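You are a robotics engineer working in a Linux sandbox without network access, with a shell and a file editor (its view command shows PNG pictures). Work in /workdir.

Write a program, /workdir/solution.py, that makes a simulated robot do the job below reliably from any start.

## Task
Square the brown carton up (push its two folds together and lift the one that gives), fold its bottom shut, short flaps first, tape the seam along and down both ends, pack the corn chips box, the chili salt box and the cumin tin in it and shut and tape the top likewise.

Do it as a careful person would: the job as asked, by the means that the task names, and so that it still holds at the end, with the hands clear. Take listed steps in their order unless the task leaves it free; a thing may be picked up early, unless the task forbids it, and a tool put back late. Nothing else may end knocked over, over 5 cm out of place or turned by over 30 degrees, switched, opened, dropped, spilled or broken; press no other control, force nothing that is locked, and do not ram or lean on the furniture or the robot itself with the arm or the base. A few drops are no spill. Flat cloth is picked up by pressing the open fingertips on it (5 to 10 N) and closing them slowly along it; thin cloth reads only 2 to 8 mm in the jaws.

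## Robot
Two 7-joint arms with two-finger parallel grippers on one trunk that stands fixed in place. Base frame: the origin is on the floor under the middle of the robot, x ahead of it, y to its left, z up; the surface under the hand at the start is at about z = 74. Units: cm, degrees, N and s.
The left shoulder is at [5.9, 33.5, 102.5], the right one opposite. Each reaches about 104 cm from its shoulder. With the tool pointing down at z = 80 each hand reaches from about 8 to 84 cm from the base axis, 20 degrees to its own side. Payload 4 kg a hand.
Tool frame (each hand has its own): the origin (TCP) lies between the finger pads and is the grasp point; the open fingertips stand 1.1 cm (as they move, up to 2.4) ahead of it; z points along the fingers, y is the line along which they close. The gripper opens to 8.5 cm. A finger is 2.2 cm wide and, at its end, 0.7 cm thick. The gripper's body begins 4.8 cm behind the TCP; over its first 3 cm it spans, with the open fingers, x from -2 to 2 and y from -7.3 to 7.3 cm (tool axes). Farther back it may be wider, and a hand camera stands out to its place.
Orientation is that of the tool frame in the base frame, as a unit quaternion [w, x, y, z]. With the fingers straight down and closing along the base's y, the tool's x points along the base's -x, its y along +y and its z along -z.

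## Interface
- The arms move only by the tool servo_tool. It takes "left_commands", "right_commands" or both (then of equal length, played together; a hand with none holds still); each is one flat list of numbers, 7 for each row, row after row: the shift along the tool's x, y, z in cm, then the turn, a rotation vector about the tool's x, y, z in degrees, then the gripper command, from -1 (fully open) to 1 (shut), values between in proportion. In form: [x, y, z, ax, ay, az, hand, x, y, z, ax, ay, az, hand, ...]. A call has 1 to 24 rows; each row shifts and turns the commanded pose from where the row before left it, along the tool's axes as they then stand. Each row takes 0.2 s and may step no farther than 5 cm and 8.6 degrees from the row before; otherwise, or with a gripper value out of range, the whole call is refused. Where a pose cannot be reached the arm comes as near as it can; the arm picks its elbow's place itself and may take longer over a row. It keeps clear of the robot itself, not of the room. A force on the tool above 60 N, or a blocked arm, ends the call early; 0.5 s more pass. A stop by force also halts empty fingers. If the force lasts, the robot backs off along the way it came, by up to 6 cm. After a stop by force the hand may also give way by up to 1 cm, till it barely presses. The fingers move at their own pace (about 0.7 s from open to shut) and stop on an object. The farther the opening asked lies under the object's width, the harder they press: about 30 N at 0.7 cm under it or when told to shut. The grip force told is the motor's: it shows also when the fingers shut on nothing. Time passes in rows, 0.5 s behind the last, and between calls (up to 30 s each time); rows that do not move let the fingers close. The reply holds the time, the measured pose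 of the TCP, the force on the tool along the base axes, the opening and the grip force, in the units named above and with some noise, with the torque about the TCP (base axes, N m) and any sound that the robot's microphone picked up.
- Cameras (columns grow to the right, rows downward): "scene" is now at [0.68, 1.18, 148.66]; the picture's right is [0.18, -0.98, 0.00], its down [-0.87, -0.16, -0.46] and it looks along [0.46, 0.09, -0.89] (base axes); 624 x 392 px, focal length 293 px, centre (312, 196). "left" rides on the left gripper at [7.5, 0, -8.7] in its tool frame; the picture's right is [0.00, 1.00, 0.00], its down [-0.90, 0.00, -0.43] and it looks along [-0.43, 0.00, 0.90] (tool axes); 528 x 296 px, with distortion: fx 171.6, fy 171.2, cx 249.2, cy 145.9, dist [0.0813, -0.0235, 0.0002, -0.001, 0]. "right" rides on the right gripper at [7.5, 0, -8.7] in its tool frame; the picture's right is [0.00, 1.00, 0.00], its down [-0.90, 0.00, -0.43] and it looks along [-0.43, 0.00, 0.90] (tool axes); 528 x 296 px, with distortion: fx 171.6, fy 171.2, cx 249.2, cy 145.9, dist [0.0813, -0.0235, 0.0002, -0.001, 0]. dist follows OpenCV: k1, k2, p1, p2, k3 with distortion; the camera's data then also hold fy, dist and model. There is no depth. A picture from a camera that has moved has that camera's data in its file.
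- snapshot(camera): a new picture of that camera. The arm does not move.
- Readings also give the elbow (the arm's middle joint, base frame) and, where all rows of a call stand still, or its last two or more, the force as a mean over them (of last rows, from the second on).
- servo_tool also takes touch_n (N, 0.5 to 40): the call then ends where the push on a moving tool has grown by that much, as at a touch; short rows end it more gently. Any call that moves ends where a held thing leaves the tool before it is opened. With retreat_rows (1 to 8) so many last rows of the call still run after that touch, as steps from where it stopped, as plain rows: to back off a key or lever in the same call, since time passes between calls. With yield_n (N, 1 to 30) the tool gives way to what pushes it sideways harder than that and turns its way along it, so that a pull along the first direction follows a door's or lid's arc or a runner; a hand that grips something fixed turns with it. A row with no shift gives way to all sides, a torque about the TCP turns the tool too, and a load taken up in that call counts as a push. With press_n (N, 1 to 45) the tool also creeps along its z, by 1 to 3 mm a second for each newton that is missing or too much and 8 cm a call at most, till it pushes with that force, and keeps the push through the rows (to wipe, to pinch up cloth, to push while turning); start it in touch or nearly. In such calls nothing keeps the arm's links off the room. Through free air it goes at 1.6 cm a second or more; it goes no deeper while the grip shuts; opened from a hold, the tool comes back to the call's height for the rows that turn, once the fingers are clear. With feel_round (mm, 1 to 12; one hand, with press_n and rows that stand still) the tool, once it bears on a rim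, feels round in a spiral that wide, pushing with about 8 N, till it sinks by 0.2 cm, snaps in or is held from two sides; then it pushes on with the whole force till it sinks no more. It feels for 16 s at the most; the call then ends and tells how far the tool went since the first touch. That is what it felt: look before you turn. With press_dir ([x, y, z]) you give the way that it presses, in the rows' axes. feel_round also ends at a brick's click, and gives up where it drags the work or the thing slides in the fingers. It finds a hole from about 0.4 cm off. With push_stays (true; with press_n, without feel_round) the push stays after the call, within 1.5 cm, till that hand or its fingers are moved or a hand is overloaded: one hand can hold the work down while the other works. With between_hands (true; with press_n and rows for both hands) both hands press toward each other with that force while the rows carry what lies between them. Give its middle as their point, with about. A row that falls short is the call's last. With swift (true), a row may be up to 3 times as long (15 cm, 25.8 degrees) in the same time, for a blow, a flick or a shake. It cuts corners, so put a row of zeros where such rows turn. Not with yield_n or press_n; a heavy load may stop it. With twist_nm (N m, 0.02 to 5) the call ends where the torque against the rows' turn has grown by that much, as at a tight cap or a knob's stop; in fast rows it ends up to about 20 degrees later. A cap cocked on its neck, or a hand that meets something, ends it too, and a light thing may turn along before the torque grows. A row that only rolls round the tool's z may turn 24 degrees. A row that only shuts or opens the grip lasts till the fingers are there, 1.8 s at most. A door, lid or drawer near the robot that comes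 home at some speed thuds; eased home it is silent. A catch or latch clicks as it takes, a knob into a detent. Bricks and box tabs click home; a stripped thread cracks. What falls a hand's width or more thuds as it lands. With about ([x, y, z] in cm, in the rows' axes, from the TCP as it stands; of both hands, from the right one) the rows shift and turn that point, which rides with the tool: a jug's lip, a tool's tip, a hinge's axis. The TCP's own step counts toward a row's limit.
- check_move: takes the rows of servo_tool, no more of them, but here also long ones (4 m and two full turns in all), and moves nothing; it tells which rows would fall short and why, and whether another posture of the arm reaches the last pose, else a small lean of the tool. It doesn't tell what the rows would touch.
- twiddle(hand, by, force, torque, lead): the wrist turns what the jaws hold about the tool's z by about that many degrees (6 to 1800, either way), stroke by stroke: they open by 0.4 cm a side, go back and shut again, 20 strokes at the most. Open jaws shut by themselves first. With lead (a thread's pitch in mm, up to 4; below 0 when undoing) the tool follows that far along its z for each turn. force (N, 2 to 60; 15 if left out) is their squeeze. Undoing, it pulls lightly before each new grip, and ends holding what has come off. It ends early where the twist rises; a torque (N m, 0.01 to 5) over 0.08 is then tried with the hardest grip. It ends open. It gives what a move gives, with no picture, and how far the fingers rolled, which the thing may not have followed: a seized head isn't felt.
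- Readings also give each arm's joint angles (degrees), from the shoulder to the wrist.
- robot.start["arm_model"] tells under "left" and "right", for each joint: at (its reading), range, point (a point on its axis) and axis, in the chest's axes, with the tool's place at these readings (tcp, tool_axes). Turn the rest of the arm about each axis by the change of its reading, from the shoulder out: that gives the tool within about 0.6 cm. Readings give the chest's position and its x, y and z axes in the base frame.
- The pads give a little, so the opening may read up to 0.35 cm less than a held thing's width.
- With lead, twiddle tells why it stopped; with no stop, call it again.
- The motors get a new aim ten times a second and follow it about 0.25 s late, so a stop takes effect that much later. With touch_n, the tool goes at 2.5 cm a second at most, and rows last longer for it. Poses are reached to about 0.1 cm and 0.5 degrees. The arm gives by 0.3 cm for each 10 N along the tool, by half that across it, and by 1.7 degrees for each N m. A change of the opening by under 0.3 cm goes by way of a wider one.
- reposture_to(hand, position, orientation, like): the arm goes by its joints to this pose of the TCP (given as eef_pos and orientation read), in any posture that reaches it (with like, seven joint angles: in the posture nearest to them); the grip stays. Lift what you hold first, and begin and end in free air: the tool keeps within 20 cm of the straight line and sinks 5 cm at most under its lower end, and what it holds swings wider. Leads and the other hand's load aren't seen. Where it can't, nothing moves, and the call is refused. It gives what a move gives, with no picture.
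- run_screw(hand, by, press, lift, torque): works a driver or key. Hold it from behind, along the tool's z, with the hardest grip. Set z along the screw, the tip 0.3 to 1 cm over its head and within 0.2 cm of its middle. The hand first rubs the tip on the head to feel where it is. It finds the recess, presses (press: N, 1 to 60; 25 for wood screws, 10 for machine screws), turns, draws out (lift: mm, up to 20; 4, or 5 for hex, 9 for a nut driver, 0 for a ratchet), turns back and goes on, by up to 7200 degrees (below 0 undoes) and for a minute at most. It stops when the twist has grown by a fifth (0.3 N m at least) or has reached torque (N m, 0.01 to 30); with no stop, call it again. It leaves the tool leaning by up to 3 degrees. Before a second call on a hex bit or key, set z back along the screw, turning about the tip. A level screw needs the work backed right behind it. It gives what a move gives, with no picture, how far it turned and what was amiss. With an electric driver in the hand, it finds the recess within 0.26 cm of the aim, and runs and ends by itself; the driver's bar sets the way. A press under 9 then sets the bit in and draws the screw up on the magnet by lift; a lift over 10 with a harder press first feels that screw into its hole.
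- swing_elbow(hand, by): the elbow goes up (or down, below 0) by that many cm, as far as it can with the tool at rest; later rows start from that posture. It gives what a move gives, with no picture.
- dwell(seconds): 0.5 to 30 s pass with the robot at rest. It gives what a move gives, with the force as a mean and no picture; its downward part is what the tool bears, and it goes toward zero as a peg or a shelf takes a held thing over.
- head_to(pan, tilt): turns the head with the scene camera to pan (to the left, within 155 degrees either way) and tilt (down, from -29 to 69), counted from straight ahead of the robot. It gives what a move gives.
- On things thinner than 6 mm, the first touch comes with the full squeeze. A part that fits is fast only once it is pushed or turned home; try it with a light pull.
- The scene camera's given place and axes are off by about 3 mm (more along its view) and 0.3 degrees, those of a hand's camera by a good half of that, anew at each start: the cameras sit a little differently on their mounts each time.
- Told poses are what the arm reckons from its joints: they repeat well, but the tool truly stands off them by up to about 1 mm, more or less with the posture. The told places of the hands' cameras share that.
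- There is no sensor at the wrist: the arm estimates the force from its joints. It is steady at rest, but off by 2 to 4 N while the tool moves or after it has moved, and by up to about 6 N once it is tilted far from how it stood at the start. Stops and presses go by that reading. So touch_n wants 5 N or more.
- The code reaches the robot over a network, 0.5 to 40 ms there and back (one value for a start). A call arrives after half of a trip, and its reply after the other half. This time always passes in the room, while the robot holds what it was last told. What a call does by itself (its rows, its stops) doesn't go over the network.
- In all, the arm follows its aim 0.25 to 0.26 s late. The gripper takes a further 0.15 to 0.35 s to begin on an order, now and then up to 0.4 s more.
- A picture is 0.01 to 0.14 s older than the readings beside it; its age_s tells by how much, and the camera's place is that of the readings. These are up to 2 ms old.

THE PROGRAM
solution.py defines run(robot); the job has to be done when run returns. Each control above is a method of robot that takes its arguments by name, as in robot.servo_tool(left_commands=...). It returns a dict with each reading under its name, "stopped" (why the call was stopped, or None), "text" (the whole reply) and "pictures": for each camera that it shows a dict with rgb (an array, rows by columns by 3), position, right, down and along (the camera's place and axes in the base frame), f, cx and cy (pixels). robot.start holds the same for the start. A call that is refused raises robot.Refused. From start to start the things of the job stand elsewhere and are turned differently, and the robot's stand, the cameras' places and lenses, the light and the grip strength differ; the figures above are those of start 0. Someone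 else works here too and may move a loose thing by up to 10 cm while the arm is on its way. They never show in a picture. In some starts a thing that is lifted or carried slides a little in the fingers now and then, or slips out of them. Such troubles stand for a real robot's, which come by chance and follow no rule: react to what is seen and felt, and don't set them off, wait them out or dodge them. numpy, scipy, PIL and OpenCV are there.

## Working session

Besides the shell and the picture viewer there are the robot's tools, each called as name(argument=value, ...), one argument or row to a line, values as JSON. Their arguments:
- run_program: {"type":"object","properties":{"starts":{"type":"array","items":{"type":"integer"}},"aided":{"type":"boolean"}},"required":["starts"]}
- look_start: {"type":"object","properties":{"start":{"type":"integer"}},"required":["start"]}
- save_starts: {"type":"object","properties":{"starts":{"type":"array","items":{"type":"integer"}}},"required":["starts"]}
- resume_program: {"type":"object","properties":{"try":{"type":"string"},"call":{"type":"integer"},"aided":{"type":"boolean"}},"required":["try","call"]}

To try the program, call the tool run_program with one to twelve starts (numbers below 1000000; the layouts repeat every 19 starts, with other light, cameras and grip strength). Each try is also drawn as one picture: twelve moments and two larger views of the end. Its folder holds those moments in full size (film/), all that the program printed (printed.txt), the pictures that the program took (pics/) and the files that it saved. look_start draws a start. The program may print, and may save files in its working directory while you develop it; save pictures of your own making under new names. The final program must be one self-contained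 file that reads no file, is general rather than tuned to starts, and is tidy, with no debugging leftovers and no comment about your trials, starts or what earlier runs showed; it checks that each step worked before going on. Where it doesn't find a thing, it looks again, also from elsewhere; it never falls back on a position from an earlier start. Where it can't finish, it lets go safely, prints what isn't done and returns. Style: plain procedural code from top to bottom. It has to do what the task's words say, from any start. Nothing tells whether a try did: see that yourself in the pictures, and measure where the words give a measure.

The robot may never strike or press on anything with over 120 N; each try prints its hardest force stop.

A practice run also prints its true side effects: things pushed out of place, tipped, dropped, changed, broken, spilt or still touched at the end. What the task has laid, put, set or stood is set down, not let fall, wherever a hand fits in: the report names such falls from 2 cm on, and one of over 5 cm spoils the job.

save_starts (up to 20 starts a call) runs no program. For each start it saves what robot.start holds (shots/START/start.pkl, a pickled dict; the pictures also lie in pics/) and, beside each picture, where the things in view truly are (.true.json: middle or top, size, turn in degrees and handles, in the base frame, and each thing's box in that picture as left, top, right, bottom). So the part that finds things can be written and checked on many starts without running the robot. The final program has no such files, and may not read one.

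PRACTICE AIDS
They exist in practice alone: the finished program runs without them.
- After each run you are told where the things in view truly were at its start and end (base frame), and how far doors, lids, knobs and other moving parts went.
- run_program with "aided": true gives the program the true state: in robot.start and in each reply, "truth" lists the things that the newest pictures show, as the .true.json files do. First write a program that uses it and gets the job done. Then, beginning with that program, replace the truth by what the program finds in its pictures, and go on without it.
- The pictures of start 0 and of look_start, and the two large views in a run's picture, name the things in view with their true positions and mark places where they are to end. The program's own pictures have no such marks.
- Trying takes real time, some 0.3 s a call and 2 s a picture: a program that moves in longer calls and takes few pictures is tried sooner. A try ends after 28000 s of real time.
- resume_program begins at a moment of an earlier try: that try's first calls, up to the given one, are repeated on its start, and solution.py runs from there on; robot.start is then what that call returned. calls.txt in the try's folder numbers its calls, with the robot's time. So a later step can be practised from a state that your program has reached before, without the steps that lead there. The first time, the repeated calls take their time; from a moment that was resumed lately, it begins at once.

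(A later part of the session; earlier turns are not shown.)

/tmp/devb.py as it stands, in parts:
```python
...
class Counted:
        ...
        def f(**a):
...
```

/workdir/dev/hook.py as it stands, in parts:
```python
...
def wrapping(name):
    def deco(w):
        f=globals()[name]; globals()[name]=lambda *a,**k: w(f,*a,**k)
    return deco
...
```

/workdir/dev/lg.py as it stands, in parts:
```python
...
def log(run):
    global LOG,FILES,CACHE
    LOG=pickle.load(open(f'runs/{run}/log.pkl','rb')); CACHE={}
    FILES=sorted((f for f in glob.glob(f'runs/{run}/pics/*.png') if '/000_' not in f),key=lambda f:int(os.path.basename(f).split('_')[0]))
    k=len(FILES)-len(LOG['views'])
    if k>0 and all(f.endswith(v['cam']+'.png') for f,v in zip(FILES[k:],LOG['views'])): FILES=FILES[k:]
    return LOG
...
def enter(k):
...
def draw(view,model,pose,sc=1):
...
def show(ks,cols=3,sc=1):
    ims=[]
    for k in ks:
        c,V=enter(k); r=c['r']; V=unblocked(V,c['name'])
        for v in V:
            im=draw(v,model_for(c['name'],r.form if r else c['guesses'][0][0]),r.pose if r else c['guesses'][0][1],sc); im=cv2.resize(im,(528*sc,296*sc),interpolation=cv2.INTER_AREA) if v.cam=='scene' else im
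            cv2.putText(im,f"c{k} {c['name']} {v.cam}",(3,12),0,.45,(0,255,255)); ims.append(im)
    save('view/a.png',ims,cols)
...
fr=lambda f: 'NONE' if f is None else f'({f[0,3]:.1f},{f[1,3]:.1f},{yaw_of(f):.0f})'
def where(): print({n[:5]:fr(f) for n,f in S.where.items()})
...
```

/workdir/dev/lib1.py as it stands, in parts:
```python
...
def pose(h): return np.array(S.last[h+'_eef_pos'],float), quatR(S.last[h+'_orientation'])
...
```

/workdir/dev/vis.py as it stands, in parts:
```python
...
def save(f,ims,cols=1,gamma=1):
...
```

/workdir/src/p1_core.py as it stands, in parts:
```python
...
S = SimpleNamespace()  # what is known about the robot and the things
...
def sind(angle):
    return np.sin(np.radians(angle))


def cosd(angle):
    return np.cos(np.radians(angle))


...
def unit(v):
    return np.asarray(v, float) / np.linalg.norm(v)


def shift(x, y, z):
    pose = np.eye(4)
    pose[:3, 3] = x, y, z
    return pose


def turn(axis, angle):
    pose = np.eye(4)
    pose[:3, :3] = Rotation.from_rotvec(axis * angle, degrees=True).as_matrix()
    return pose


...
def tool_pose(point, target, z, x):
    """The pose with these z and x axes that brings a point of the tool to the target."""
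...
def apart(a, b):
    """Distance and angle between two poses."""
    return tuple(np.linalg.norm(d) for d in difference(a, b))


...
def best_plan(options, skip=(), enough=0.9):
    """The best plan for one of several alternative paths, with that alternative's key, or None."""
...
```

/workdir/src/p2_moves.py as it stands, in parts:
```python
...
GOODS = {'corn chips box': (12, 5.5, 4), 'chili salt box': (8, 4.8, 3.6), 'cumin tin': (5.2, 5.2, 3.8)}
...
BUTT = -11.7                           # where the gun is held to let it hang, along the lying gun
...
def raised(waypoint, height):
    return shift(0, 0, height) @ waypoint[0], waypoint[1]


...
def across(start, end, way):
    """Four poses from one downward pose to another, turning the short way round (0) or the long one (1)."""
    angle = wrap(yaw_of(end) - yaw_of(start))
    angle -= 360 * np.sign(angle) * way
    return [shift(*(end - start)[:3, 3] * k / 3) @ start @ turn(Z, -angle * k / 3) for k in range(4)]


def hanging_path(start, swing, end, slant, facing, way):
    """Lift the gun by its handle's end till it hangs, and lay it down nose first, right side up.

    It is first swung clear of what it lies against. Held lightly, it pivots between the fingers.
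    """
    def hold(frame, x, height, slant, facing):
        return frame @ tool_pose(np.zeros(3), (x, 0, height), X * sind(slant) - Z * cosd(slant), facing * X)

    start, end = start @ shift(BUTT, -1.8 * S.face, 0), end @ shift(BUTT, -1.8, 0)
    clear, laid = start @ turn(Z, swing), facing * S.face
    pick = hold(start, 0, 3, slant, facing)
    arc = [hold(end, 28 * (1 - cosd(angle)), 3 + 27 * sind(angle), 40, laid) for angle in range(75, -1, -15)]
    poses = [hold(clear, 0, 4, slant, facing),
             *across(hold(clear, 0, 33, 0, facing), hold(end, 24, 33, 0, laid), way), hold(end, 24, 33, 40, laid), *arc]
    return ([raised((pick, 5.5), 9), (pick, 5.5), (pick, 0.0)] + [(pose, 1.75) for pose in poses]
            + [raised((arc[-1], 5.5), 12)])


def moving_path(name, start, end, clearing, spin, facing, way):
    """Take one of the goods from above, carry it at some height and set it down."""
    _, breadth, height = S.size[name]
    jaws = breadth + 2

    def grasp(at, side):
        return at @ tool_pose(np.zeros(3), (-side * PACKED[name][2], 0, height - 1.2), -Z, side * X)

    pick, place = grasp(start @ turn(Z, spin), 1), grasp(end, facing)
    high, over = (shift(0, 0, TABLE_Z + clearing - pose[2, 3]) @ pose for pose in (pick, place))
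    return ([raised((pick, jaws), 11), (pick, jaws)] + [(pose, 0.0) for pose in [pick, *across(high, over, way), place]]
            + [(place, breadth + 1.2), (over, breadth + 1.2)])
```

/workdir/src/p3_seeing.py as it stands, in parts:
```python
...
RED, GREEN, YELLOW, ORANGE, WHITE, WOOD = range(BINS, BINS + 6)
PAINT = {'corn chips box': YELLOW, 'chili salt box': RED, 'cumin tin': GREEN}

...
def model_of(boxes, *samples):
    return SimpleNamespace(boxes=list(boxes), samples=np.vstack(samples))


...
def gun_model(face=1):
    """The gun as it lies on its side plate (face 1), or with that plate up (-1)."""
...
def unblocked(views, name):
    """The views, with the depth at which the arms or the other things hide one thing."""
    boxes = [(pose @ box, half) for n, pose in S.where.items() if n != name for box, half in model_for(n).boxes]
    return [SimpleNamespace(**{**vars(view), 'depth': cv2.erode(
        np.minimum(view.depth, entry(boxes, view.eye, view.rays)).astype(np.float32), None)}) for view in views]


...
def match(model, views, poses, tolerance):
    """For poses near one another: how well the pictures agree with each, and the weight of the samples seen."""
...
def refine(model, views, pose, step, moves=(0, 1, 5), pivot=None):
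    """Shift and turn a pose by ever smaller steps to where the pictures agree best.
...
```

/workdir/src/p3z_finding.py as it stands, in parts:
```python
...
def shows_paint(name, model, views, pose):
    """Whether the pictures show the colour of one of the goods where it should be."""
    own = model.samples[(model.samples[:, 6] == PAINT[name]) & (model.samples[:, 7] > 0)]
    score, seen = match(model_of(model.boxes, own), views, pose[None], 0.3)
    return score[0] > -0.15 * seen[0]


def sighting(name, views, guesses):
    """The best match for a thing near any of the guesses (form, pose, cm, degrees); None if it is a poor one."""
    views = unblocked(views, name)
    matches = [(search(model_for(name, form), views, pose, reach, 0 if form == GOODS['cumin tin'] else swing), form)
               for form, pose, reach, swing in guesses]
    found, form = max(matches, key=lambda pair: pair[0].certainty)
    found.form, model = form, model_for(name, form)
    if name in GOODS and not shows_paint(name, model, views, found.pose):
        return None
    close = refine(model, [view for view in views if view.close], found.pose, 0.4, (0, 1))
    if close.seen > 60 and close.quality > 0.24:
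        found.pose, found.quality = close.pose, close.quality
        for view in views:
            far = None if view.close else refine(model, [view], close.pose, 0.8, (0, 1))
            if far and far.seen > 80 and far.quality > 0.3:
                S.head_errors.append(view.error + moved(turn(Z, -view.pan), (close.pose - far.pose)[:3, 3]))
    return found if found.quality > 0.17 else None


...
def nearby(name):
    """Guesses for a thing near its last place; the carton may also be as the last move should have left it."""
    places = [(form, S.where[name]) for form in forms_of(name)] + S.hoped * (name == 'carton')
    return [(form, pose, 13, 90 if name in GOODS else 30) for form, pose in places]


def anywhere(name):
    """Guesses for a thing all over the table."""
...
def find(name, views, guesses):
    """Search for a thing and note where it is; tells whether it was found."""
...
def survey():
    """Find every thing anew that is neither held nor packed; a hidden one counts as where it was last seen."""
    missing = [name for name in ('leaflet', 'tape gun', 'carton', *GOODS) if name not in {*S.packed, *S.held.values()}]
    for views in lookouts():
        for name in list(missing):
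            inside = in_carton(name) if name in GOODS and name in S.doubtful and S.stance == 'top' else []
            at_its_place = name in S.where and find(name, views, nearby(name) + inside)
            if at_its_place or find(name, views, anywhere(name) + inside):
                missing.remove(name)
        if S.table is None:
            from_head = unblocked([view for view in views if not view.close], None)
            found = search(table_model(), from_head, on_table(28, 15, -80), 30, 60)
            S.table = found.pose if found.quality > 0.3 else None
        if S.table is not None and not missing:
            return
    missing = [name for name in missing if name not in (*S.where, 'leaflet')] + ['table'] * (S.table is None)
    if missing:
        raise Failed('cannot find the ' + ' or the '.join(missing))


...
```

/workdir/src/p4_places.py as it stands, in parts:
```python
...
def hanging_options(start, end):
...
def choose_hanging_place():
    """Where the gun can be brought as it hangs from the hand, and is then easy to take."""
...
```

```bash
cd /workdir && cat dev/lg.py dev/hook.py dev/drops.py dev/mk.sh dev/state112.py dev/tail.py dev/tell.py; ls runs | tail -20; ls runs/086_start30 runs/086_start30/pics | head -100
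```

```text
# offline replay of logged sightings
import sys,pickle,glob,os,time; sys.path.insert(0,'dev')
from vis import load,save
for f in ['src/p1_core.py','src/p2_moves.py','src/p3_seeing.py','src/p3z_finding.py','src/p4_places.py','src/p5_steps.py']: exec(open(f).read())
np.set_printoptions(precision=2, suppress=True, linewidth=200)
def log(run):
    global LOG,FILES,CACHE
    LOG=pickle.load(open(f'runs/{run}/log.pkl','rb')); CACHE={}
    FILES=sorted((f for f in glob.glob(f'runs/{run}/pics/*.png') if '/000_' not in f),key=lambda f:int(os.path.basename(f).split('_')[0]))
    k=len(FILES)-len(LOG['views'])
    if k>0 and all(f.endswith(v['cam']+'.png') for f,v in zip(FILES[k:],LOG['views'])): FILES=FILES[k:]
    return LOG
def getview(i):
    if i not in CACHE:
        if len(CACHE)>6: CACHE.pop(next(iter(CACHE)))
        r=LOG['views'][i]; keep=S.last,S.goal,S.load; assert FILES[i].endswith(r['cam']+'.png')
        S.last={h+'_joint angles':r['q'][h] for h in HANDS}; S.goal=r['goal']; S.load=r['load']
        p=load(FILES[i]); p['position']=p['position']+moved(turn(Z,r['pan']),r['error']); v=view_of(r['cam'],p); v.cam=r['cam']; v.id=i; v.pan=r['pan']; v.error=r['error']
        K=np.array([[p['f'],0,p['cx']],[0,p.get('fy',p['f']),p['cy']],[0,0,1]]); v.rgb=cv2.undistort(p['rgb'],K,np.array(p.get('dist',np.zeros(5)),float))
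        S.last,S.goal,S.load=keep; CACHE[i]=v
    return CACHE[i]
def enter(k):
    c=LOG['calls'][k]; S.face=1; S.doubtful=set(); vars(S).update(pickle.loads(pickle.dumps(c['state']))); return c,[getview(i) for i in c['ids']]
def draw(view,model,pose,sc=1):
    im=cv2.resize(view.rgb,None,fx=sc,fy=sc,interpolation=cv2.INTER_CUBIC); m=cv2.resize((view.depth<20).astype(np.uint8),None,fx=4*sc,fy=4*sc,interpolation=0)[:im.shape[0],:im.shape[1]]>0
    im[m]=im[m]*.7+np.array([0,0,60])
    if model is None: return im
    s=in_sight(model,pose,view.eye); P=moved(pose,s[:,:3]); q=np.c_[P,np.ones(len(P))]@view.matrix.T
    for (u,v,w),x in zip(q,s):
        if w>3 and 0<u/w<view.rgb.shape[1]-4 and 0<v/w<view.rgb.shape[0]-4 and view.depth[int(v/w/4+.5),int(u/w/4+.5)]>w:
            cv2.circle(im,(int((u/w+.5)*sc-.5),int((v/w+.5)*sc-.5)),1 if sc>1 else 0,(0,255,255) if x[6]==0 else (255,0,255) if x[7]<0 else (255,255,255),-1)
    return im
def show(ks,cols=3,sc=1):
    ims=[]
    for k in ks:
        c,V=enter(k); r=c['r']; V=unblocked(V,c['name'])
        for v in V:
            im=draw(v,model_for(c['name'],r.form if r else c['guesses'][0][0]),r.pose if r else c['guesses'][0][1],sc); im=cv2.resize(im,(528*sc,296*sc),interpolation=cv2.INTER_AREA) if v.cam=='scene' else im
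            cv2.putText(im,f"c{k} {c['name']} {v.cam}",(3,12),0,.45,(0,255,255)); ims.append(im)
    save('view/a.png',ims,cols)
def per_view(k):
    c,V=enter(k); r=c['r']; V=unblocked(V,c['name']); m=model_for(c['name'],r.form); out=[]
    for v in V:
        s,n=match(m,[v],r.pose[None],0.1); out.append(f"{v.cam[0]} q{s[0]/(n[0]+1):.2f} s{n[0]:.0f} d{(v.matrix@r.pose)[2,3]:.0f}")
    return ' | '.join(out)
if __name__=='__main__' and sys.argv[0].endswith('lg.py'):
    log(sys.argv[1]); show([int(k) for k in sys.argv[2].split(',')],sc=int(sys.argv[3]) if len(sys.argv)>3 else 1,cols=3 if len(sys.argv)<4 else 2)
def restore(n): S.liked={}; S.crease=0.85; S.face=1; S.doubtful=set(); vars(S).update(pickle.loads(pickle.dumps(LOG['states'][n])))
fr=lambda f: 'NONE' if f is None else f'({f[0,3]:.1f},{f[1,3]:.1f},{yaw_of(f):.0f})'
def where(): print({n[:5]:fr(f) for n,f in S.where.items()})
_s=open('dev/off.py').read(); exec(_s[_s.index('def why'):_s.index('NAMES=')])


import pickle as _pk, time as _time, traceback as _tb
np.set_printoptions(precision=1, suppress=True, linewidth=200)
NAMES={'tape gun':'red tape gun','leaflet':'carton leaflet',**{n:n for n in GOODS}}
TRUE={}; VIEWS=[]; CALLS=[]; STATES={}; WATCH={}; VERBOSE=[0]
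def true_pose(name):
    t=TRUE
    if name=='carton':
        f=t.get('brown carton')
        if not f: return None
        k=t.get('brown carton back wall'); l=t.get('brown carton left wall'); r=t.get('brown carton right wall'); c=np.array(f['centre'])
        if S.stance not in('flat','lying'):
            if k: c=(c+k['centre'])/2
            elif l and r: c=(np.array(l['centre'])+r['centre'])/2
            else: return None
        return on_table(c[0],c[1],f['yaw'])
    t=t.get(NAMES[name]); return t and on_table(*t['centre'][:2],t['yaw'])
def state(): return _pk.loads(_pk.dumps({k:({a:b for a,b in v.items() if a not in('pictures','truth','arm_model')} if k=='last' else v) for k,v in vars(S).items() if k!='robot'}))
def dump(): _pk.dump(dict(views=VIEWS,calls=CALLS,states=STATES),open('log.pkl','wb'))
class Counted:
    def __init__(s,r,n): s.r=r; s.n=n; s.Refused=r.Refused; s.start=r.start; s.moving=True
    def __getattr__(s,k):
        def f(**a):
            try: out=getattr(s.r,k)(**a)
            finally: s.n+=1
            if k not in('snapshot','head_to'): TRUE.clear()
            for t in out.get('truth',[]):
                TRUE[t['name']]=t; n=[a for a,b in NAMES.items() if b==t['name']]
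                if n and n[0] in S.where:
                    c=np.array(t['centre'])
                    if n[0] in WATCH and np.linalg.norm(c-WATCH[n[0]])>.6: print(f'   ! {n[0]} moved',c-WATCH[n[0]],f'#{s.n}'); WATCH[n[0]]=c
                    WATCH.setdefault(n[0],c)
            for n in list(WATCH):
                if n not in S.where: del WATCH[n]
            st=out.get('stopped')
            if st and ('left the tool' not in st or any(v and h in st for h,v in S.held.items())): print(f'   STOP #{s.n}',k,st[:110])
            if 'thud' in out.get('text',''): print(f'   THUD #{s.n}')
            return out
        return f
def wrapping(name):
    def deco(w):
        f=globals()[name]; globals()[name]=lambda *a,**k: w(f,*a,**k)
    return deco
@wrapping('take_view')
def _(f,c):
    v=f(c); v.id=len(VIEWS); VIEWS.append(dict(cam=c,pan=v.pan,error=v.error,n=S.robot.n,q={h:joints(h) for h in HANDS},goal=dict(S.goal),load=dict(S.load))); return v
@wrapping('sighting')
def _(f,name,views,guesses):
    st=state(); r=f(name,views,guesses); t=true_pose(name) if not r or name!='carton' or r.form==S.stance else None
    CALLS.append(dict(name=name,ids=[v.id for v in views],guesses=guesses,state=st,n=S.robot.n,true=t,r=r)); e=''
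    bad=not r or r.quality<.25
    if r and t is not None:
        c=7.5*(r.form=='flat'); d=moved(np.linalg.inv(t)@r.pose,(c,0,0))-(c,0,0); a=0 if r.form==GOODS['cumin tin'] else wrap(yaw_of(r.pose)-yaw_of(t),180)
        e=f'err {d[:2]} {a:.0f}'; bad|=bool(np.linalg.norm(d[:2])>.7 or abs(a)>3)
    if bad or VERBOSE[0]: print(f'   see {name} c{len(CALLS)-1} #{S.robot.n}',f'{r.form if name=="carton" or r.form!=GOODS.get(name) else ""} q{r.quality:.2f} s{r.seen:.0f}' if r else 'NONE',e)
    return r
@wrapping('flap_angle')
def _(f,views,flap):
    a=f(views,flap); print(f'[{a}]',end=' '); return a
@wrapping('look_at_grip')
def _(f):
    g=S.grip
    try: f()
    finally:
        d,r=difference(np.linalg.inv(g),np.linalg.inv(S.grip))
        if VERBOSE[0] or np.linalg.norm(d)>1.5: print(f'   grip #{S.robot.n}',d,r)
@wrapping('roll')
def _(f,*p,**k):
    f(*p,**k)
    if VERBOSE[0]>1: print('   r',np.array(p[-1]),roller(),force('right')@lid()[:3,:3],len(S.heard))
@wrapping('stick_tape')
def _(f):
    g=S.grip; r=f(); print(f'[stuck {r:.1f} nudge {(S.grip-g)[2,3]:.1f}]',end=' '); return r
@wrapping('attempt')
def _(f,what,step,*a):
    def logged():
        try: step()
        except Exception:
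            STATES[-S.robot.n]=state(); print(f'   FAIL #{S.robot.n}',' < '.join(x.name for x in _tb.extract_tb(__import__('sys').exc_info()[2])[:0:-1] if x.name not in('<lambda>','_'))); raise
    STATES[S.robot.n]=dict(state(),what=what); print(f"{''.join(w[0] for w in what.split())}#{S.robot.n}",end=' ',flush=True)
    try: return f(what,logged,*a)
    finally: dump()
RESUME=None
@wrapping('begin')
def _(f,robot):
    if RESUME is None: f(Counted(robot,0))
    else:
        import base64; n,st=_pk.loads(base64.b64decode(RESUME)); goal=st['goal']; S.liked={}; S.crease=0.85; S.face=1; S.doubtful=set(st.get('handled',())); vars(S).update(st); S.robot=Counted(robot,n)
        if 'left_eef_pos' in robot.start: S.last=robot.start
        S.goal={h:(pose_of(h),goal[h][1]) for h in HANDS}
@wrapping('job')
def _(f):
    steps=f(); names=[w for w,_ in steps]; what=getattr(S,'what',names[0])
    return steps[names.index(what) if what in names else len(names):UNTIL[0]]
UNTIL=[None]
DROP=[None]; RNG=np.random.default_rng(); _rep=reposture
def drop():
    p=aim('right')[:3,3]; S.held['right']=None; go({'right':[(aim('right'),4.5)]},rest=8); empty('right'); S.doubtful.add('tape gun'); S.goal['right']=(aim('right'),4.5); DROP[0]=None
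    print(f'\nDROP #{S.robot.n} at',p,end=' '); raise Failed('dropped')
def reposture(hand,pose,q):
    if DROP[0] is not None and hand=='right' and S.held['right']:
        DROP[0]-=1
        if DROP[0]<=0:
            q=q+(q-joints(hand))*DROP[0]; _rep(hand,forward(hand,q)[0],q); drop()
    _rep(hand,pose,q)
@wrapping('right_gun')
def _(f):
    n=S.robot.n; f()
    if S.robot.n>n: print('<righted>',end=' ')
def cycle(k):
    with supposing(liked=stand_for_sealing(0.1).starts[0]): fetch_gun()
    paths=placed(S.where['carton'],taping_paths(S.stance,S.grip))
    try:
        if k%2==0:
            DROP[0]=RNG.uniform(0.5,3); take_up(plan(paths,['carton']))
        else:
            take_up(plan(part(paths,-1),['carton'])); DROP[0]=RNG.uniform(0,2); c=gun_plan(choose_gun_place(S.slant+SAG),S.slant+SAG,0); take_up(c)
        drop()
    except Failed as e: print(e,end=' ')
    park('right'); park('left'); turn_head(-30); t=[t for t in S.robot.snapshot(camera='scene')['truth'] if 'gun' in t['name']]
    print('landed',[(t['centre'],t['yaw'],t.get('tilt')) for t in t])
    start_over(); f=S.where['tape gun']; print('   seen',S.face,f[:2,3],round(yaw_of(f)))
def run(robot):
    begin(robot)
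    for s in job()[:5]:
        if not attempt(*s): return
    for k in range(6):
        if not attempt('c y',partial(cycle,k),2): return
    attempt('put the tape gun back',return_gun,2)
#!/bin/bash
# usage: mk.sh [RUN CALL] (extra code on stdin)
cd /workdir; { cat src/p1_core.py src/p2_moves.py src/p3*.py src/p4_places.py src/p5_steps.py dev/hook.py
[ -n "$1" ] && python3 -c "
import pickle,base64
st=pickle.load(open('runs/$1/log.pkl','rb'))['states'][$2]
print('RESUME=',repr(base64.b64encode(pickle.dumps(($2,st)))))"
cat; } > solution.py; python3 -m py_compile solution.py; python3 -m pyflakes solution.py 2>/dev/null | grep -v "'_'" | head
exec(open('dev/lg.py').read())
st=pickle.load(open('shots/112/start.pkl','rb'))
begin(SimpleNamespace(start=st))
S.pan=0; S.stance='bottom'
S.flaps.update({('bottom',0,0):92,('bottom',0,180):92,('bottom',1,0):53,('bottom',1,180):53})
S.home=on_table(56.9,-50.1,-4)
settle('carton','bottom',on_table(39.95,-14.7,-131))
settle('leaflet',None,on_table(77.5,-18.3,-83))
for n,p in zip(GOODS,((32,12.5,-97),(44,12.9,-136),(53.3,7.6,0))): settle(n,GOODS[n],on_table(*p))
S.doubtful={'tape gun'}
S.goal['right']=(S.goal['right'][0],7)
S.slant=40; S.grip=gun_grip(44)
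s={k:({a:b for a,b in v.items() if a not in('pictures','truth','arm_model')} if k=='last' else v) for k,v in vars(S).items() if k!='robot'}
s['what']='tape the bottom'
pickle.dump(dict(states={208:s},views=[],calls=[]),open('runs/081_start112/log.pkl','wb'))
@wrapping('clear_hands')
def _(f): f(); print('t',round(S.last['time']),round(_time.process_time()))
@wrapping('set_aside')
def _(f,n,c): print('<aside',n[:5],end='> '); return f(n,c)
@wrapping('move_gun')
def _(f,e): print('<gun>',end=' '); return f(e)
@wrapping('slide')
def _(f,e): 
    if e is not S.where['carton']: print(f'<{e[0,3]:.0f},{e[1,3]:.0f},{yaw_of(e):.0f}>',end=' ')
    return f(e)
def tell(s):
    r=S.robot.snapshot(camera='scene'); t=[(t['centre'],t['yaw'],t.get('tilt')) for t in r['truth'] if 'gun' in t['name']]
    print(s,f'#{S.robot.n}','w',width('right'),'g',S.last['right_gripper_force'],'F',force('right'),t,S.heard); S.heard=[]
079_start90
080_start100
080_start102
080_start105
080_start97
081_start106
081_start108
081_start110
081_start112
081_start115
081_start117
083_start112
084_start112
085_start112
086_start0
086_start28
086_start30
086_start4
086_start52
086_start6
runs/086_start30:
calls.txt
film
film.png
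log.pkl
pics
printed.txt
solution.py

runs/086_start30/pics:
000_left.json
000_left.png
000_right.json
000_right.png
000_scene.json
000_scene.png
009_left.json
009_left.png
010_right.json
010_right.png
012_scene.json
012_scene.png
014_scene.json
014_scene.png
033_scene.json
033_scene.png
034_left.json
034_left.png
035_right.json
035_right.png
051_scene.json
051_scene.png
052_left.json
052_left.png
053_right.json
053_right.png
065_scene.json
065_scene.png
066_left.json
066_left.png
067_right.json
067_right.png
083_scene.json
083_scene.png
084_left.json
084_left.png
085_right.json
085_right.png
106_scene.json
106_scene.png
107_left.json
107_left.png
108_right.json
108_right.png
117_scene.json
117_scene.png
118_left.json
118_left.png
119_right.json
119_right.png
134_scene.json
134_scene.png
135_left.json
135_left.png
136_right.json
136_right.png
145_scene.json
145_scene.png
146_left.json
146_left.png
147_right.json
147_right.png
164_scene.json
164_scene.png
165_left.json
165_left.png
166_right.json
166_right.png
175_scene.json
175_scene.png
176_left.json
176_left.png
177_right.json
177_right.png
182_scene.json
182_scene.png
183_left.json
183_left.png
184_right.json
184_right.png
201_scene.json
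201_scene.png
202_left.json
202_left.png
203_right.json
203_right.png
218_scene.json
218_scene.png
219_left.json
219_left.png
```

```bash
cd /workdir && python3 - <<'E'
s=open('dev/lg.py').read()
s=s.replace("    k=len(FILES)-len(LOG['views'])\n","    byn=[f\"runs/{run}/pics/{v['n']:03d}_{v['cam']}.png\" for v in LOG['views']]\n    if all(map(os.path.exists,byn)): FILES=byn\n    k=len(FILES)-len(LOG['views'])\n")
open('dev/lg.py','w').write(s)
E
cat runs/086_start30/printed.txt | tail -30; cat > /tmp/a.py <<'E'
exec(open('dev/lg.py').read())
log('086_start30')
for k in range(48,len(LOG['calls'])):
    c=LOG['calls'][k]; r=c['r']
    if c['name']=='tape gun': print(k,c['n'],c['ids'],[(g[0],fr(g[1]),g[2],g[3]) for g in c['guesses']], r and (r.form,fr(r.pose),round(r.quality,2),round(r.seen),round(r.certainty,2)), fr(c['true']))
show([51],cols=2,sc=2)
E
python3 /tmp/a.py
```

```text
ftt#0 stcu#12 ttbu#68 ftsbf#123 [96] [96] ftlbf#175 [56] [56] cy#208 
DROP #256 at [ 63.5 -58.6 103.1] dropped landed [([54.2, -47.1, 76.7], 1.0, 176)]
   see tape gun c24 #272 -1 q0.65 s537 err [0.8 0.1] 0
   seen -1 [ 55. -47.] 1
cy#272    see tape gun c29 #278 -1 q0.58 s223 err [ 0.7 -0.2] 0
<righted> 
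DROP #319 at [ 25.9 -50.5  92.9] dropped landed [([23.5, -50.1, 76.9], 6.0, 0)]
   see tape gun c33 #331 1 q0.49 s458 err [ 0.3 -0.5] 4
   seen 1 [ 23.9 -50.5] 10
cy#331    grip #341 [0.1 0.  3.9] [ 0.  -9.9 -0. ]
   THUD #376

DROP #376 at [ 61.5 -53.1 107.1] dropped landed []
   seen 1 [ 67.4 -63.7] 66
cy#392    grip #404 [ 1.   0.2 -2.4] [0.1 9.2 0.7]

DROP #442 at [ 32.6 -46.2 101.1] dropped landed [([33.7, -21.6, 76.7], -41.0, 176)]
   see tape gun c51 #453 -1 q0.66 s26 err [69.2 42.5] -64
   seen -1 [113.8 -34.9] -105
cy#453    FAIL #453 right_gun < fetch_gun < cycle
c y: the tape gun lies out of reach
   see tape gun c57 #459 -1 q0.66 s25 err [67.9 44. ] -64
   FAIL #459 right_gun < fetch_gun < cycle
c y: the tape gun lies out of reach
48 422 [84, 85] [(1, '(54.0,-74.0,15)', 13, 30), (-1, '(54.0,-74.0,15)', 13, 30)] (1, '(54.2,-74.0,15)', np.float64(0.61), 391, np.float64(11.08)) (54.1,-74.0,15)
49 426 [86, 87] [(1, '(54.2,-74.0,15)', 13, 30), (-1, '(54.2,-74.0,15)', 13, 30)] (1, '(54.2,-73.9,15)', np.float64(0.65), 418, np.float64(12.17)) (54.1,-74.0,15)
51 453 [89, 90, 91, 92] [(1, '(62.0,-24.0,-90)', 58, 180), (-1, '(62.0,-24.0,-90)', 58, 180)] (-1, '(113.8,-34.9,-105)', np.float64(0.66), 26, np.float64(4.21)) (33.7,-21.6,-41)
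57 459 [93, 94, 95, 96] [(1, '(113.8,-34.9,-105)', 13, 30), (-1, '(113.8,-34.9,-105)', 13, 30)] (-1, '(113.8,-32.9,-105)', np.float64(0.66), 25, np.float64(4.16)) (33.7,-21.6,-41)Traceback (most recent call last):
  File "/tmp/a.py", line 6, in <module>
    show([51],cols=2,sc=2)
    ~~~~^^^^^^^^^^^^^^^^^^
  File "<string>", line 38, in show
  File "<string>", line 25, in enter
  File "<string>", line 18, in getview
AssertionError
```

```bash
cd /workdir && cat > /tmp/a.py <<'E'
exec(open('dev/lg.py').read())
log('086_start30')
print([(v['n'],v['cam']) for v in LOG['views']][-14:]); print([os.path.basename(f) for f in FILES][-18:]); print(len(FILES),len(LOG['views']))
E
python3 /tmp/a.py; tail -22 runs/086_start30/calls.txt | cut -c1-150
```

```text
[(404, 'right'), (421, 'scene'), (422, 'right'), (425, 'scene'), (426, 'right'), (430, 'right'), (448, 'left'), (449, 'right'), (451, 'scene'), (453, 'scene'), (454, 'left'), (455, 'right'), (457, 'scene'), (459, 'scene')]
['431_scene.png', '438_scene.png', '439_right.png', '443_right.png', '460_scene.png', '461_right.png', '464_scene.png', '465_right.png', '469_right.png', '487_scene.png', '488_left.png', '489_right.png', '491_scene.png', '493_scene.png', '494_left.png', '495_right.png', '497_scene.png', '499_scene.png']
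101 97
438 962.8 s reposture_to
439 964.8 s reposture_to
440 966.6 s reposture_to
441 969.1 s reposture_to
442 972.1 s servo_tool
443 974.3 s reposture_to
444 977.2 s reposture_to
445 979.1 s reposture_to
446 980.3 s head_to
447 980.3 s snapshot
448 980.3 s snapshot
449 980.6 s snapshot
450 981.9 s head_to
451 981.9 s snapshot
452 983.6 s head_to
453 983.6 s snapshot
454 1013.6 s snapshot
455 1013.9 s snapshot
456 1015.5 s head_to
457 1015.5 s snapshot
458 1017.3 s head_to
459 1017.3 s snapshot
```

```bash
cd /workdir && python3 - <<'E'
s=open('dev/lg.py').read()
a=s.index("    byn=["); b=s.index("    k=len(FILES)-len(LOG['views'])\n")
s=s[:a]+"""    snaps=[int(l.split()[0]) for l in open(f'runs/{run}/calls.txt') if 'snapshot' in l]
    if len(snaps)==len(FILES) and all(v['n'] in snaps for v in LOG['views']): FILES=[FILES[snaps.index(v['n'])] for v in LOG['views']]
"""+s[b:]
open('dev/lg.py','w').write(s)
E
cat > /tmp/a.py <<'E'
exec(open('dev/lg.py').read())
log('086_start30')
c,V=enter(51); V=unblocked(V,'tape gun'); m=gun_model(-1); t=c['true']
r=refine(m,V,t,0.8); print(fr(r.pose),r.quality,r.seen,r.certainty)
for v in V: print(v.cam,match(m,[v],r.pose[None],0.1))
save('view/a.png',[cv2.resize(draw(v,m,r.pose,2),(936,588)) for v in V],2)
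E
python3 /tmp/a.py
```

```text
(34.2,-21.8,-40) 0.4297574067561839 198.5 6.27946016941698
left (array([0.]), array([0.]))
right (array([30.78]), array([76.5]))
scene (array([30.99]), array([64.]))
scene (array([29.99]), array([58.]))
```

View /workdir/view/a.png

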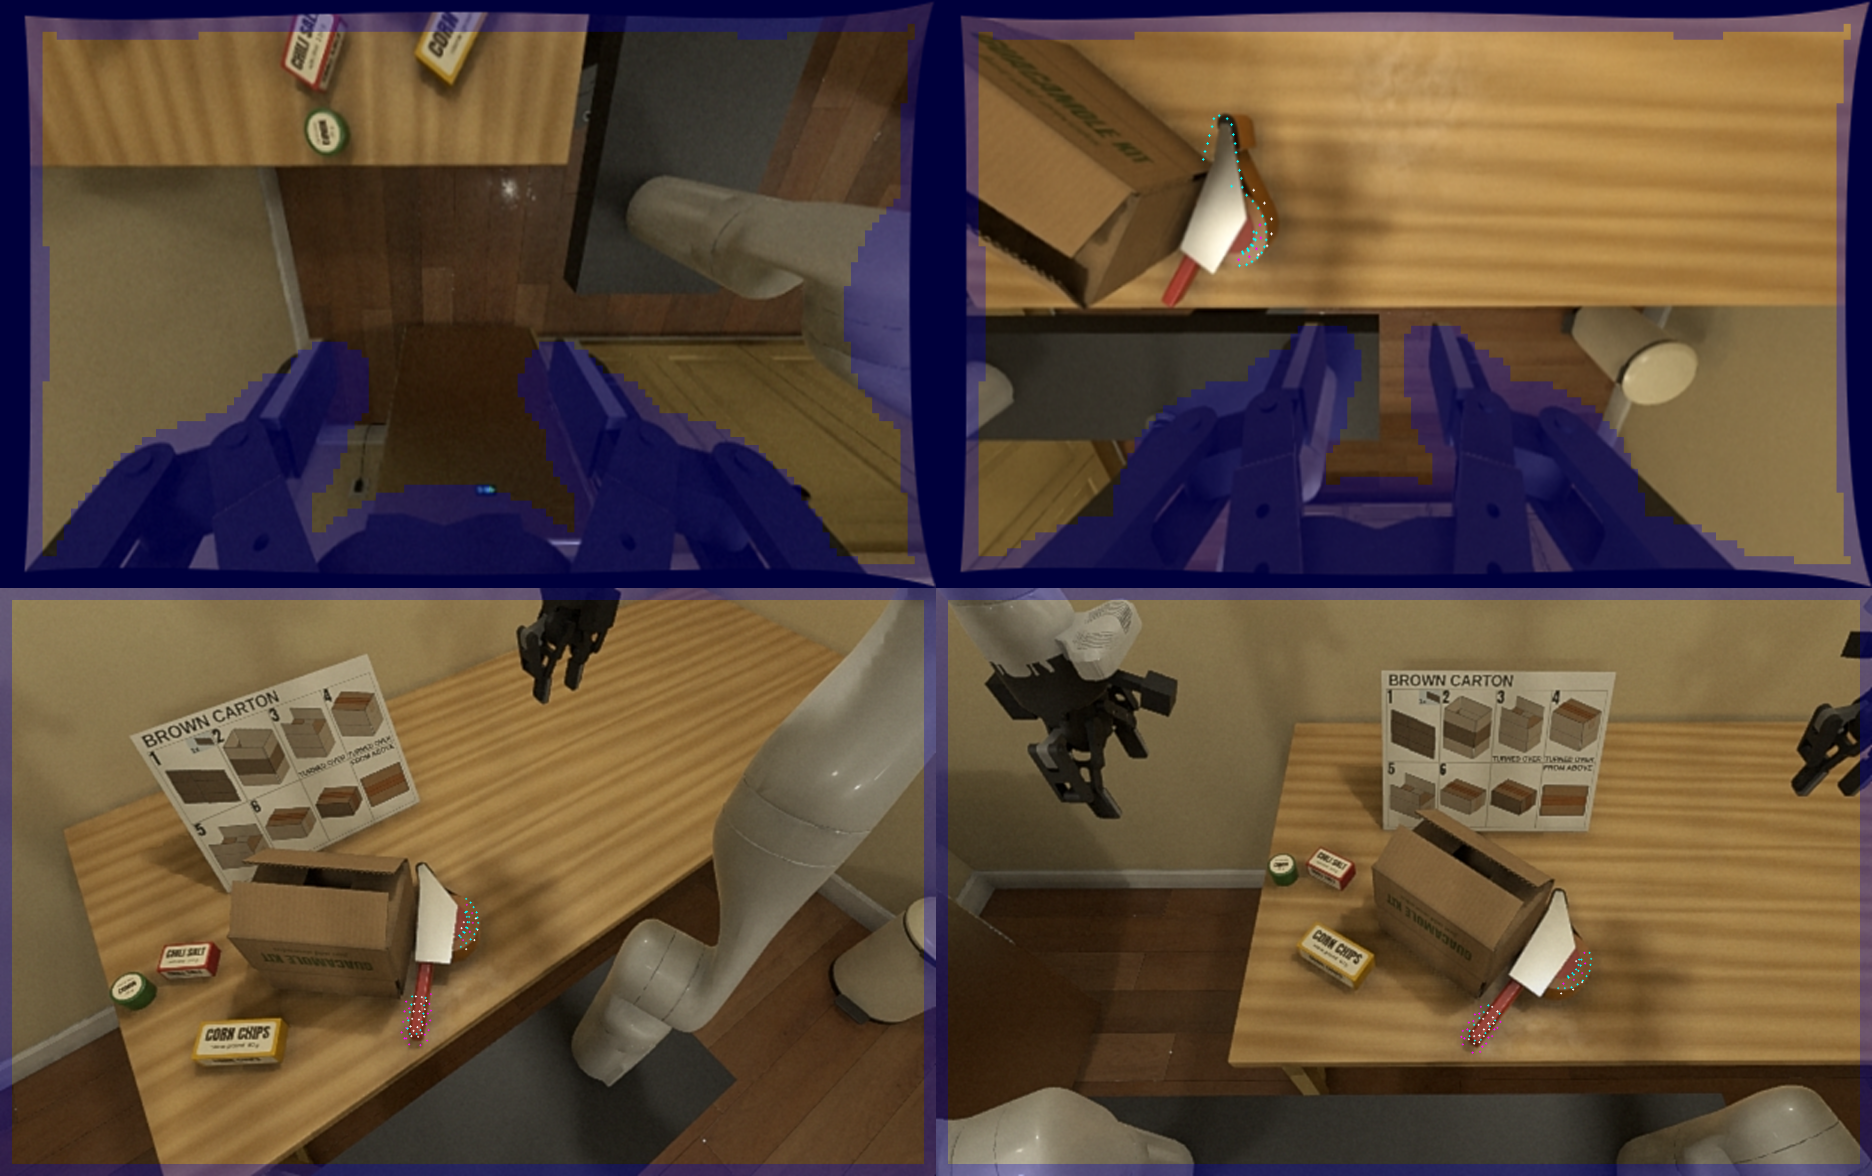

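```bash
cd /workdir && python3 - <<'E'
import re
s=open('src/p3_seeing.py').read()
s=s.replace("PAINT = {'corn chips box': YELLOW, 'chili salt box': RED, 'cumin tin': GREEN}","PAINT = {'corn chips box': YELLOW, 'chili salt box': RED, 'cumin tin': GREEN, 'tape gun': RED}")
open('src/p3_seeing.py','w').write(s)
E
cat > /tmp/a.py <<'E'
exec(open('dev/lg.py').read())
import sys
for run in sys.argv[1:]:
    log(run)
    for k,c in enumerate(LOG['calls']):
        if c['name']!='tape gun' or not c['r']: continue
        c,V=enter(k); r=c['r']; V=unblocked(V,'tape gun'); m=gun_model(r.form)
        own = m.samples[(m.samples[:, 6] == RED) & (m.samples[:, 7] > 0)]
        sc,seen=match(model_of(m.boxes, own), V, r.pose[None], 0.3)
        e=apart(r.pose,c['true']) if c['true'] is not None else (-1,-1)
        print(run,k,r.form,f"q{r.quality:.2f} s{r.seen:.0f} c{r.certainty:.1f} red {sc[0]/(seen[0]+1e-6):.2f}/{seen[0]:.0f} err {e[0]:.1f} {e[1]:.0f}",fr(r.pose))
E
for r in 086_start0 086_start28 086_start30 086_start4 086_start52 086_start6; do OMP_NUM_THREADS=1 python3 /tmp/a.py $r > /tmp/o_$r.txt 2>&1 & done; wait; cat /tmp/o_086*.txt; nproc
```

```text
086_start0 1 1 q0.47 s654 c12.2 red 0.63/203 err 0.2 0 (47.4,-52.1,25)
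086_start0 16 1 q0.61 s409 c11.5 red 0.64/110 err 0.2 0 (47.5,-52.2,25)
086_start0 18 -1 q0.40 s452 c8.6 red 0.31/108 err -1.0 -1 (71.6,-58.4,53)
086_start0 24 -1 q0.40 s451 c8.5 red 0.32/108 err -1.0 -1 (71.5,-58.4,53)
086_start28 1 1 q0.31 s652 c7.1 red 0.54/200 err 0.2 4 (51.8,-46.0,-9)
086_start28 6 1 q0.60 s370 c10.6 red 0.70/108 err 0.1 0 (52.0,-46.1,-13)
086_start28 7 1 q0.56 s439 c10.4 red 0.69/126 err 0.3 1 (54.2,-74.0,14)
086_start28 20 1 q0.61 s408 c10.5 red 0.67/110 err 0.3 1 (54.2,-74.0,14)
086_start28 22 1 q0.56 s634 c13.4 red 0.66/203 err 0.3 0 (50.4,-58.9,26)
086_start28 27 1 q0.61 s410 c11.5 red 0.69/110 err 0.4 0 (50.5,-58.8,26)
086_start28 29 -1 q0.25 s120 c2.9 red -0.25/5 err -1.0 -1 (84.1,-20.8,172)
086_start28 35 -1 q0.23 s133 c2.8 red -0.25/9 err -1.0 -1 (84.0,-21.1,171)
086_start30 1 1 q0.48 s652 c12.7 red 0.65/200 err 0.1 0 (45.0,-44.4,8)
086_start30 20 1 q0.69 s422 c13.1 red 0.72/124 err 0.3 0 (45.4,-44.3,8)
086_start30 21 1 q0.64 s439 c11.9 red 0.70/126 err 0.1 0 (54.1,-74.1,15)
086_start30 22 1 q0.66 s410 c12.0 red 0.69/110 err 0.1 1 (54.1,-74.0,16)
086_start30 24 -1 q0.65 s537 c10.0 red 0.43/152 err 0.8 0 (55.0,-47.0,1)
086_start30 29 -1 q0.58 s223 c6.6 red 0.54/60 err 0.7 0 (54.9,-47.3,1)
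086_start30 30 1 q0.54 s446 c10.6 red 0.66/128 err 0.5 0 (50.5,-66.1,29)
086_start30 31 1 q0.66 s416 c12.7 red 0.70/112 err 0.1 0 (50.9,-65.7,29)
086_start30 33 1 q0.49 s458 c12.2 red 0.72/90 err 0.6 4 (23.9,-50.5,10)
086_start30 38 1 q0.69 s306 c10.9 red 0.73/92 err 0.3 0 (23.8,-50.1,6)
086_start30 39 1 q0.62 s390 c11.1 red 0.71/112 err 0.1 1 (54.2,-74.1,14)
086_start30 40 1 q0.66 s410 c12.1 red 0.69/110 err 0.2 1 (54.2,-73.9,16)
086_start30 42 1 q0.56 s626 c13.1 red 0.65/185 err -1.0 -1 (67.4,-63.7,66)
086_start30 47 1 q0.68 s282 c10.6 red 0.72/82 err 0.2 1 (67.7,-63.7,66)
086_start30 48 1 q0.61 s391 c11.1 red 0.70/111 err 0.1 0 (54.2,-74.0,15)
086_start30 49 1 q0.65 s418 c12.2 red 0.70/114 err 0.1 0 (54.2,-73.9,15)
086_start30 51 -1 q0.66 s26 c4.2 red 0.00/0 err 81.2 64 (113.8,-34.9,-105)
086_start30 57 -1 q0.66 s25 c4.2 red 0.00/0 err 80.9 64 (113.8,-32.9,-105)
086_start4 1 1 q0.47 s652 c10.8 red 0.57/200 err 0.6 0 (53.1,-49.3,10)
086_start4 20 1 q0.54 s397 c10.0 red 0.68/108 err 0.3 1 (53.8,-49.0,9)
Traceback (most recent call last):
  File "/tmp/a.py", line 7, in <module>
    c,V=enter(k); r=c['r']; V=unblocked(V,'tape gun'); m=gun_model(r.form)
        ~~~~~^^^
  File "<string>", line 25, in enter
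  File "<string>", line 18, in getview
AssertionError
086_start52 1 1 q0.45 s653 c8.9 red 0.60/203 err 0.7 0 (45.8,-52.8,18)
086_start52 18 1 q0.61 s402 c11.9 red 0.69/104 err 0.6 0 (46.4,-53.2,18)
086_start52 20 1 q0.51 s616 c12.3 red 0.64/203 err 0.5 0 (62.0,-51.3,-27)
086_start52 25 1 q0.59 s297 c10.6 red 0.68/82 err 0.6 1 (63.0,-51.1,-26)
086_start52 27 1 q0.50 s573 c11.7 red 0.66/155 err 0.7 1 (31.2,-52.4,21)
086_start52 32 1 q0.61 s366 c11.3 red 0.72/88 err 0.7 0 (31.0,-52.2,22)
086_start52 34 1 q0.59 s588 c13.5 red 0.70/163 err 0.5 0 (36.9,-66.5,27)
086_start52 39 1 q0.60 s376 c11.6 red 0.70/88 err 0.7 1 (37.8,-65.8,28)
086_start52 41 -1 q0.27 s117 c3.1 red -0.25/5 err -1.0 -1 (81.8,-9.2,165)
086_start52 47 -1 q0.24 s138 c3.0 red -0.25/9 err -1.0 -1 (80.8,-10.4,155)
086_start6 1 1 q0.51 s626 c9.3 red 0.55/186 err 0.2 1 (53.9,-49.4,13)
086_start6 18 1 q0.66 s392 c12.4 red 0.69/108 err 0.4 1 (54.4,-49.2,11)
Traceback (most recent call last):
  File "/tmp/a.py", line 7, in <module>
    c,V=enter(k); r=c['r']; V=unblocked(V,'tape gun'); m=gun_model(r.form)
        ~~~~~^^^
  File "<string>", line 25, in enter
  File "<string>", line 18, in getview
AssertionError
2
```

```bash
cd /workdir && python3 - <<'E'
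s=open('src/p3z_finding.py').read()
s=s.replace("if name in GOODS and not shows_paint(name, model, views, found.pose):","if name in PAINT and not shows_paint(name, model, views, found.pose):")
s=s.replace('"""Whether the pictures show the colour of one of the goods where it should be."""','"""Whether the pictures show a thing\'s colour where it should be."""')
s=s.replace("        for name in list(missing):\n","        for name in sorted(missing, key=lambda name: name not in S.where):\n")
open('src/p3z_finding.py','w').write(s)
s=open('src/p2_moves.py').read()
old=s[s.index("def hanging_path"):s.index("def moving_path")]
new='''def drawn_in(pose):
    """A high pose for the right hand, brought as near to its shoulder as the arm needs."""
    out = (pose[:3, 3] - S.arm['right'].points[1]) * (1, 1, 0)
    return shift(*unit(out) * min(0, 55 - np.linalg.norm(out))) @ pose


def hanging_path(start, swing, end, slant, facing, way):
    """Lift the gun by its handle's end till it hangs, and lay it down nose first, right side up.

    It is first swung clear of what it lies against. Held lightly, it pivots between the fingers.
    """
    def hold(frame, x, height, slant, facing):
        return frame @ tool_pose(np.zeros(3), (x, 0, height), X * sind(slant) - Z * cosd(slant), facing * X)

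    start, end = start @ shift(BUTT, -1.8 * S.face, 0), end @ shift(BUTT, -1.8, 0)
    clear, laid = start @ turn(Z, swing), facing * S.face
    pick = hold(start, 0, 3, slant, facing)
    hanging = across(drawn_in(hold(clear, 0, 33, 0, facing)), drawn_in(hold(end, 24, 33, 0, laid)), way)
    arc = [hold(end, 28 * (1 - cosd(angle)), 3 + 27 * sind(angle), 40, laid) for angle in range(75, -1, -15)]
    poses = [hold(clear, 0, 4, slant, facing), *hanging, hold(end, 24, 33, 40, laid), *arc]
    return ([raised((pick, 5.5), 9), (pick, 5.5), (pick, 0.0)] + [(pose, 1.75) for pose in poses]
            + [raised((arc[-1], 5.5), 12)])


'''
s=s.replace(old,new)
open('src/p2_moves.py','w').write(s)
E
cat > /tmp/a.py <<'E'
exec(open('dev/lg.py').read())
log('086_start0'); restore(-195); where(); print(S.face, S.arm['right'].points[1], fr(S.table))
t=time.time(); e=choose_hanging_place(); print(fr(e),time.time()-t)
if e is not None:
    p=best_plan(hanging_options(S.where['tape gun'],e),['tape gun']); print(p.key,p.mark)
log('086_start30'); c,V=enter(51)
for n in ['carton','tape gun']:
    t=time.time(); print(n,find(n,V,nearby(n) if n in S.where else anywhere(n)),time.time()-t)
where(); print(S.face)
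t=time.time(); e=choose_hanging_place(); print(fr(e),time.time()-t)
if e is not None:
    p=best_plan(hanging_options(S.where['tape gun'],e),['tape gun']); print(p.key,p.mark)
E
python3 /tmp/a.py
```

```text
{'leafl': '(75.2,-6.1,-99)', 'carto': '(40.2,-14.7,-130)', 'corn ': '(27.3,12.3,-76)', 'chili': '(40.5,17.6,9)', 'cumin': '(50.1,10.7,0)', 'tape ': '(71.6,-58.4,53)'}
-1 [  5.78 -33.5  102.46] (21.8,21.7,-90)
(54.0,-74.0,15) 0.8228187561035156
(0, 1, 0) 1.0
carton True 0.9255521297454834
tape gun True 47.14588904380798
{'leafl': '(76.8,-17.0,-91)', 'carto': '(43.7,-8.7,-130)', 'corn ': '(37.8,11.2,58)', 'chili': '(56.1,13.8,60)', 'cumin': '(55.8,22.8,0)', 'tape ': '(34.3,-21.8,-40)'}
-1
(54.0,-74.0,15) 3.6707026958465576
(30, 1, 0) 0.31429868252113646
```

```bash
cd /workdir && cat dev/tail.py - <<'E' | dev/mk.sh 081_start112 208
@wrapping('right_gun')
def _(f):
    n=S.robot.n; f()
    if S.robot.n>n: print('<righted>',end=' ')
@wrapping('job')
def _(f): return [('find the things',start_over)]+f()
E
tail -5 solution.py
```

```text
def _(f):
    n=S.robot.n; f()
    if S.robot.n>n: print('<righted>',end=' ')
@wrapping('job')
def _(f): return [('find the things',start_over)]+f()
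```

resume_program(
  try="081_start112",
  call=208,
  aided=true,
)

```text
start 112: the program ran to its end; ended at 1601 s after 625 calls; force stops 0; side effects: none; picture: runs/087_start112/film.png
truly, at the start (base frame, cm): brown carton middle [35.5, -10.8, 74.2], turned -85.0 degrees; corn chips box middle [32.0, 12.5, 76.0], turned -97.0 degrees; brown carton inside top [31.1, -11.2, 81.8], turned -85.0 degrees; chili salt box middle [44.0, 12.9, 75.8], turned -136.0 degrees; cumin tin middle [53.3, 7.6, 75.9], turned 12.0 degrees; brown carton back top flap middle [45.6, -25.0, 75.1], turned to 0.0 degrees (shut 90.0, open 0.0); brown carton back wall middle [36.7, -25.7, 75.1], turned to 178.0 degrees (shut 90.0, open 0.0); brown carton front top flap middle [44.4, -10.1, 74.2], turned to 0.0 degrees (shut 90.0, open 0.0); brown carton left top flap middle [43.7, -6.6, 74.8], turned to 0.0 degrees (shut 90.0, open 0.0); carton leaflet middle [77.5, -18.3, 87.3], turned -83.0 degrees; brown carton left wall middle [35.3, -7.3, 74.8], turned to 2.0 degrees (shut 90.0, open 0.0); brown carton back bottom flap middle [27.9, -26.5, 75.1], turned to 0.0 degrees (shut 90.0, open 0.0); brown carton front bottom flap middle [26.7, -11.5, 74.2], turned to 0.0 degrees (shut 90.0, open 0.0); brown carton left bottom flap middle [26.8, -8.0, 74.8], turned to 0.0 degrees (shut 90.0, open 0.0); red tape gun middle [56.9, -50.1, 76.9], turned -4.0 degrees
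truly, at the end (base frame, cm): brown carton middle [45.8, -19.6, 79.2], turned -129.0 degrees; brown carton right top flap middle [35.2, -20.5, 83.7], turned to 92.9 degrees (shut 90.0, open 0.0); red tape gun middle [57.3, -50.2, 76.9], turned -4.0 degrees; brown carton right wall middle [32.7, -23.4, 79.2], turned to 89.6 degrees (shut 90.0, open 0.0); brown carton front top flap middle [42.9, -17.2, 84.3], turned to 90.5 degrees (shut 90.0, open 0.0); brown carton back top flap middle [36.8, -12.4, 84.3], turned to 90.5 degrees (shut 90.0, open 0.0)
truly, parts that move: brown carton back top flap turns from 90 (shut) to 0 (open) degrees: 0 at the start, -98.4 to 90.5 on the way, 90.5 at the end; brown carton back wall turns from 90 (shut) to 0 (open) degrees: 178 at the start, 90.1 to 178 on the way, 90.4 at the end; brown carton front top flap turns from 90 (shut) to 0 (open) degrees: 0 at the start, -98 to 90.5 on the way, 90.5 at the end; brown carton left top flap turns from 90 (shut) to 0 (open) degrees: 0 at the start, 0 to 151.9 on the way, 92.5 at the end; brown carton left wall turns from 90 (shut) to 0 (open) degrees: 2 at the start, 2 to 89.9 on the way, 89.6 at the end; brown carton back bottom flap turns from 90 (shut) to 0 (open) degrees: 0 at the start, 0 to 90.5 on the way, 90 at the end; brown carton front bottom flap turns from 90 (shut) to 0 (open) degrees: 0 at the start, 0 to 90.5 on the way, 90 at the end; brown carton left bottom flap turns from 90 (shut) to 0 (open) degrees: 0 at the start, 0 to 92.7 on the way, 89.7 at the end
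ftt#208 ttb#214 <righted>    see tape gun c8 #249 1 q0.54 s406 err [-0.3  0.2] -3
   grip #253 [ 0.6  0.  -1.4] [-0.   3.3  0. ]
[stuck -10.8 nudge 0.0] tttu#348 <42,-18,-96> stf#452 <38,-15,-130>    see carton c19 #492 top q0.21 s478 err [-0.2 -0.2] 0
[-56] [-56] ptccb#507 ptcsb#543 ptct#579 ftstf#610 <40,-15,-130> [92] [92] ftltf#656 [52] [72] ttt#691 [stuck -11.2 nudge 0.0] pttgb#803 cth#822 t 1601 128
The carton is packed and taped shut.
```

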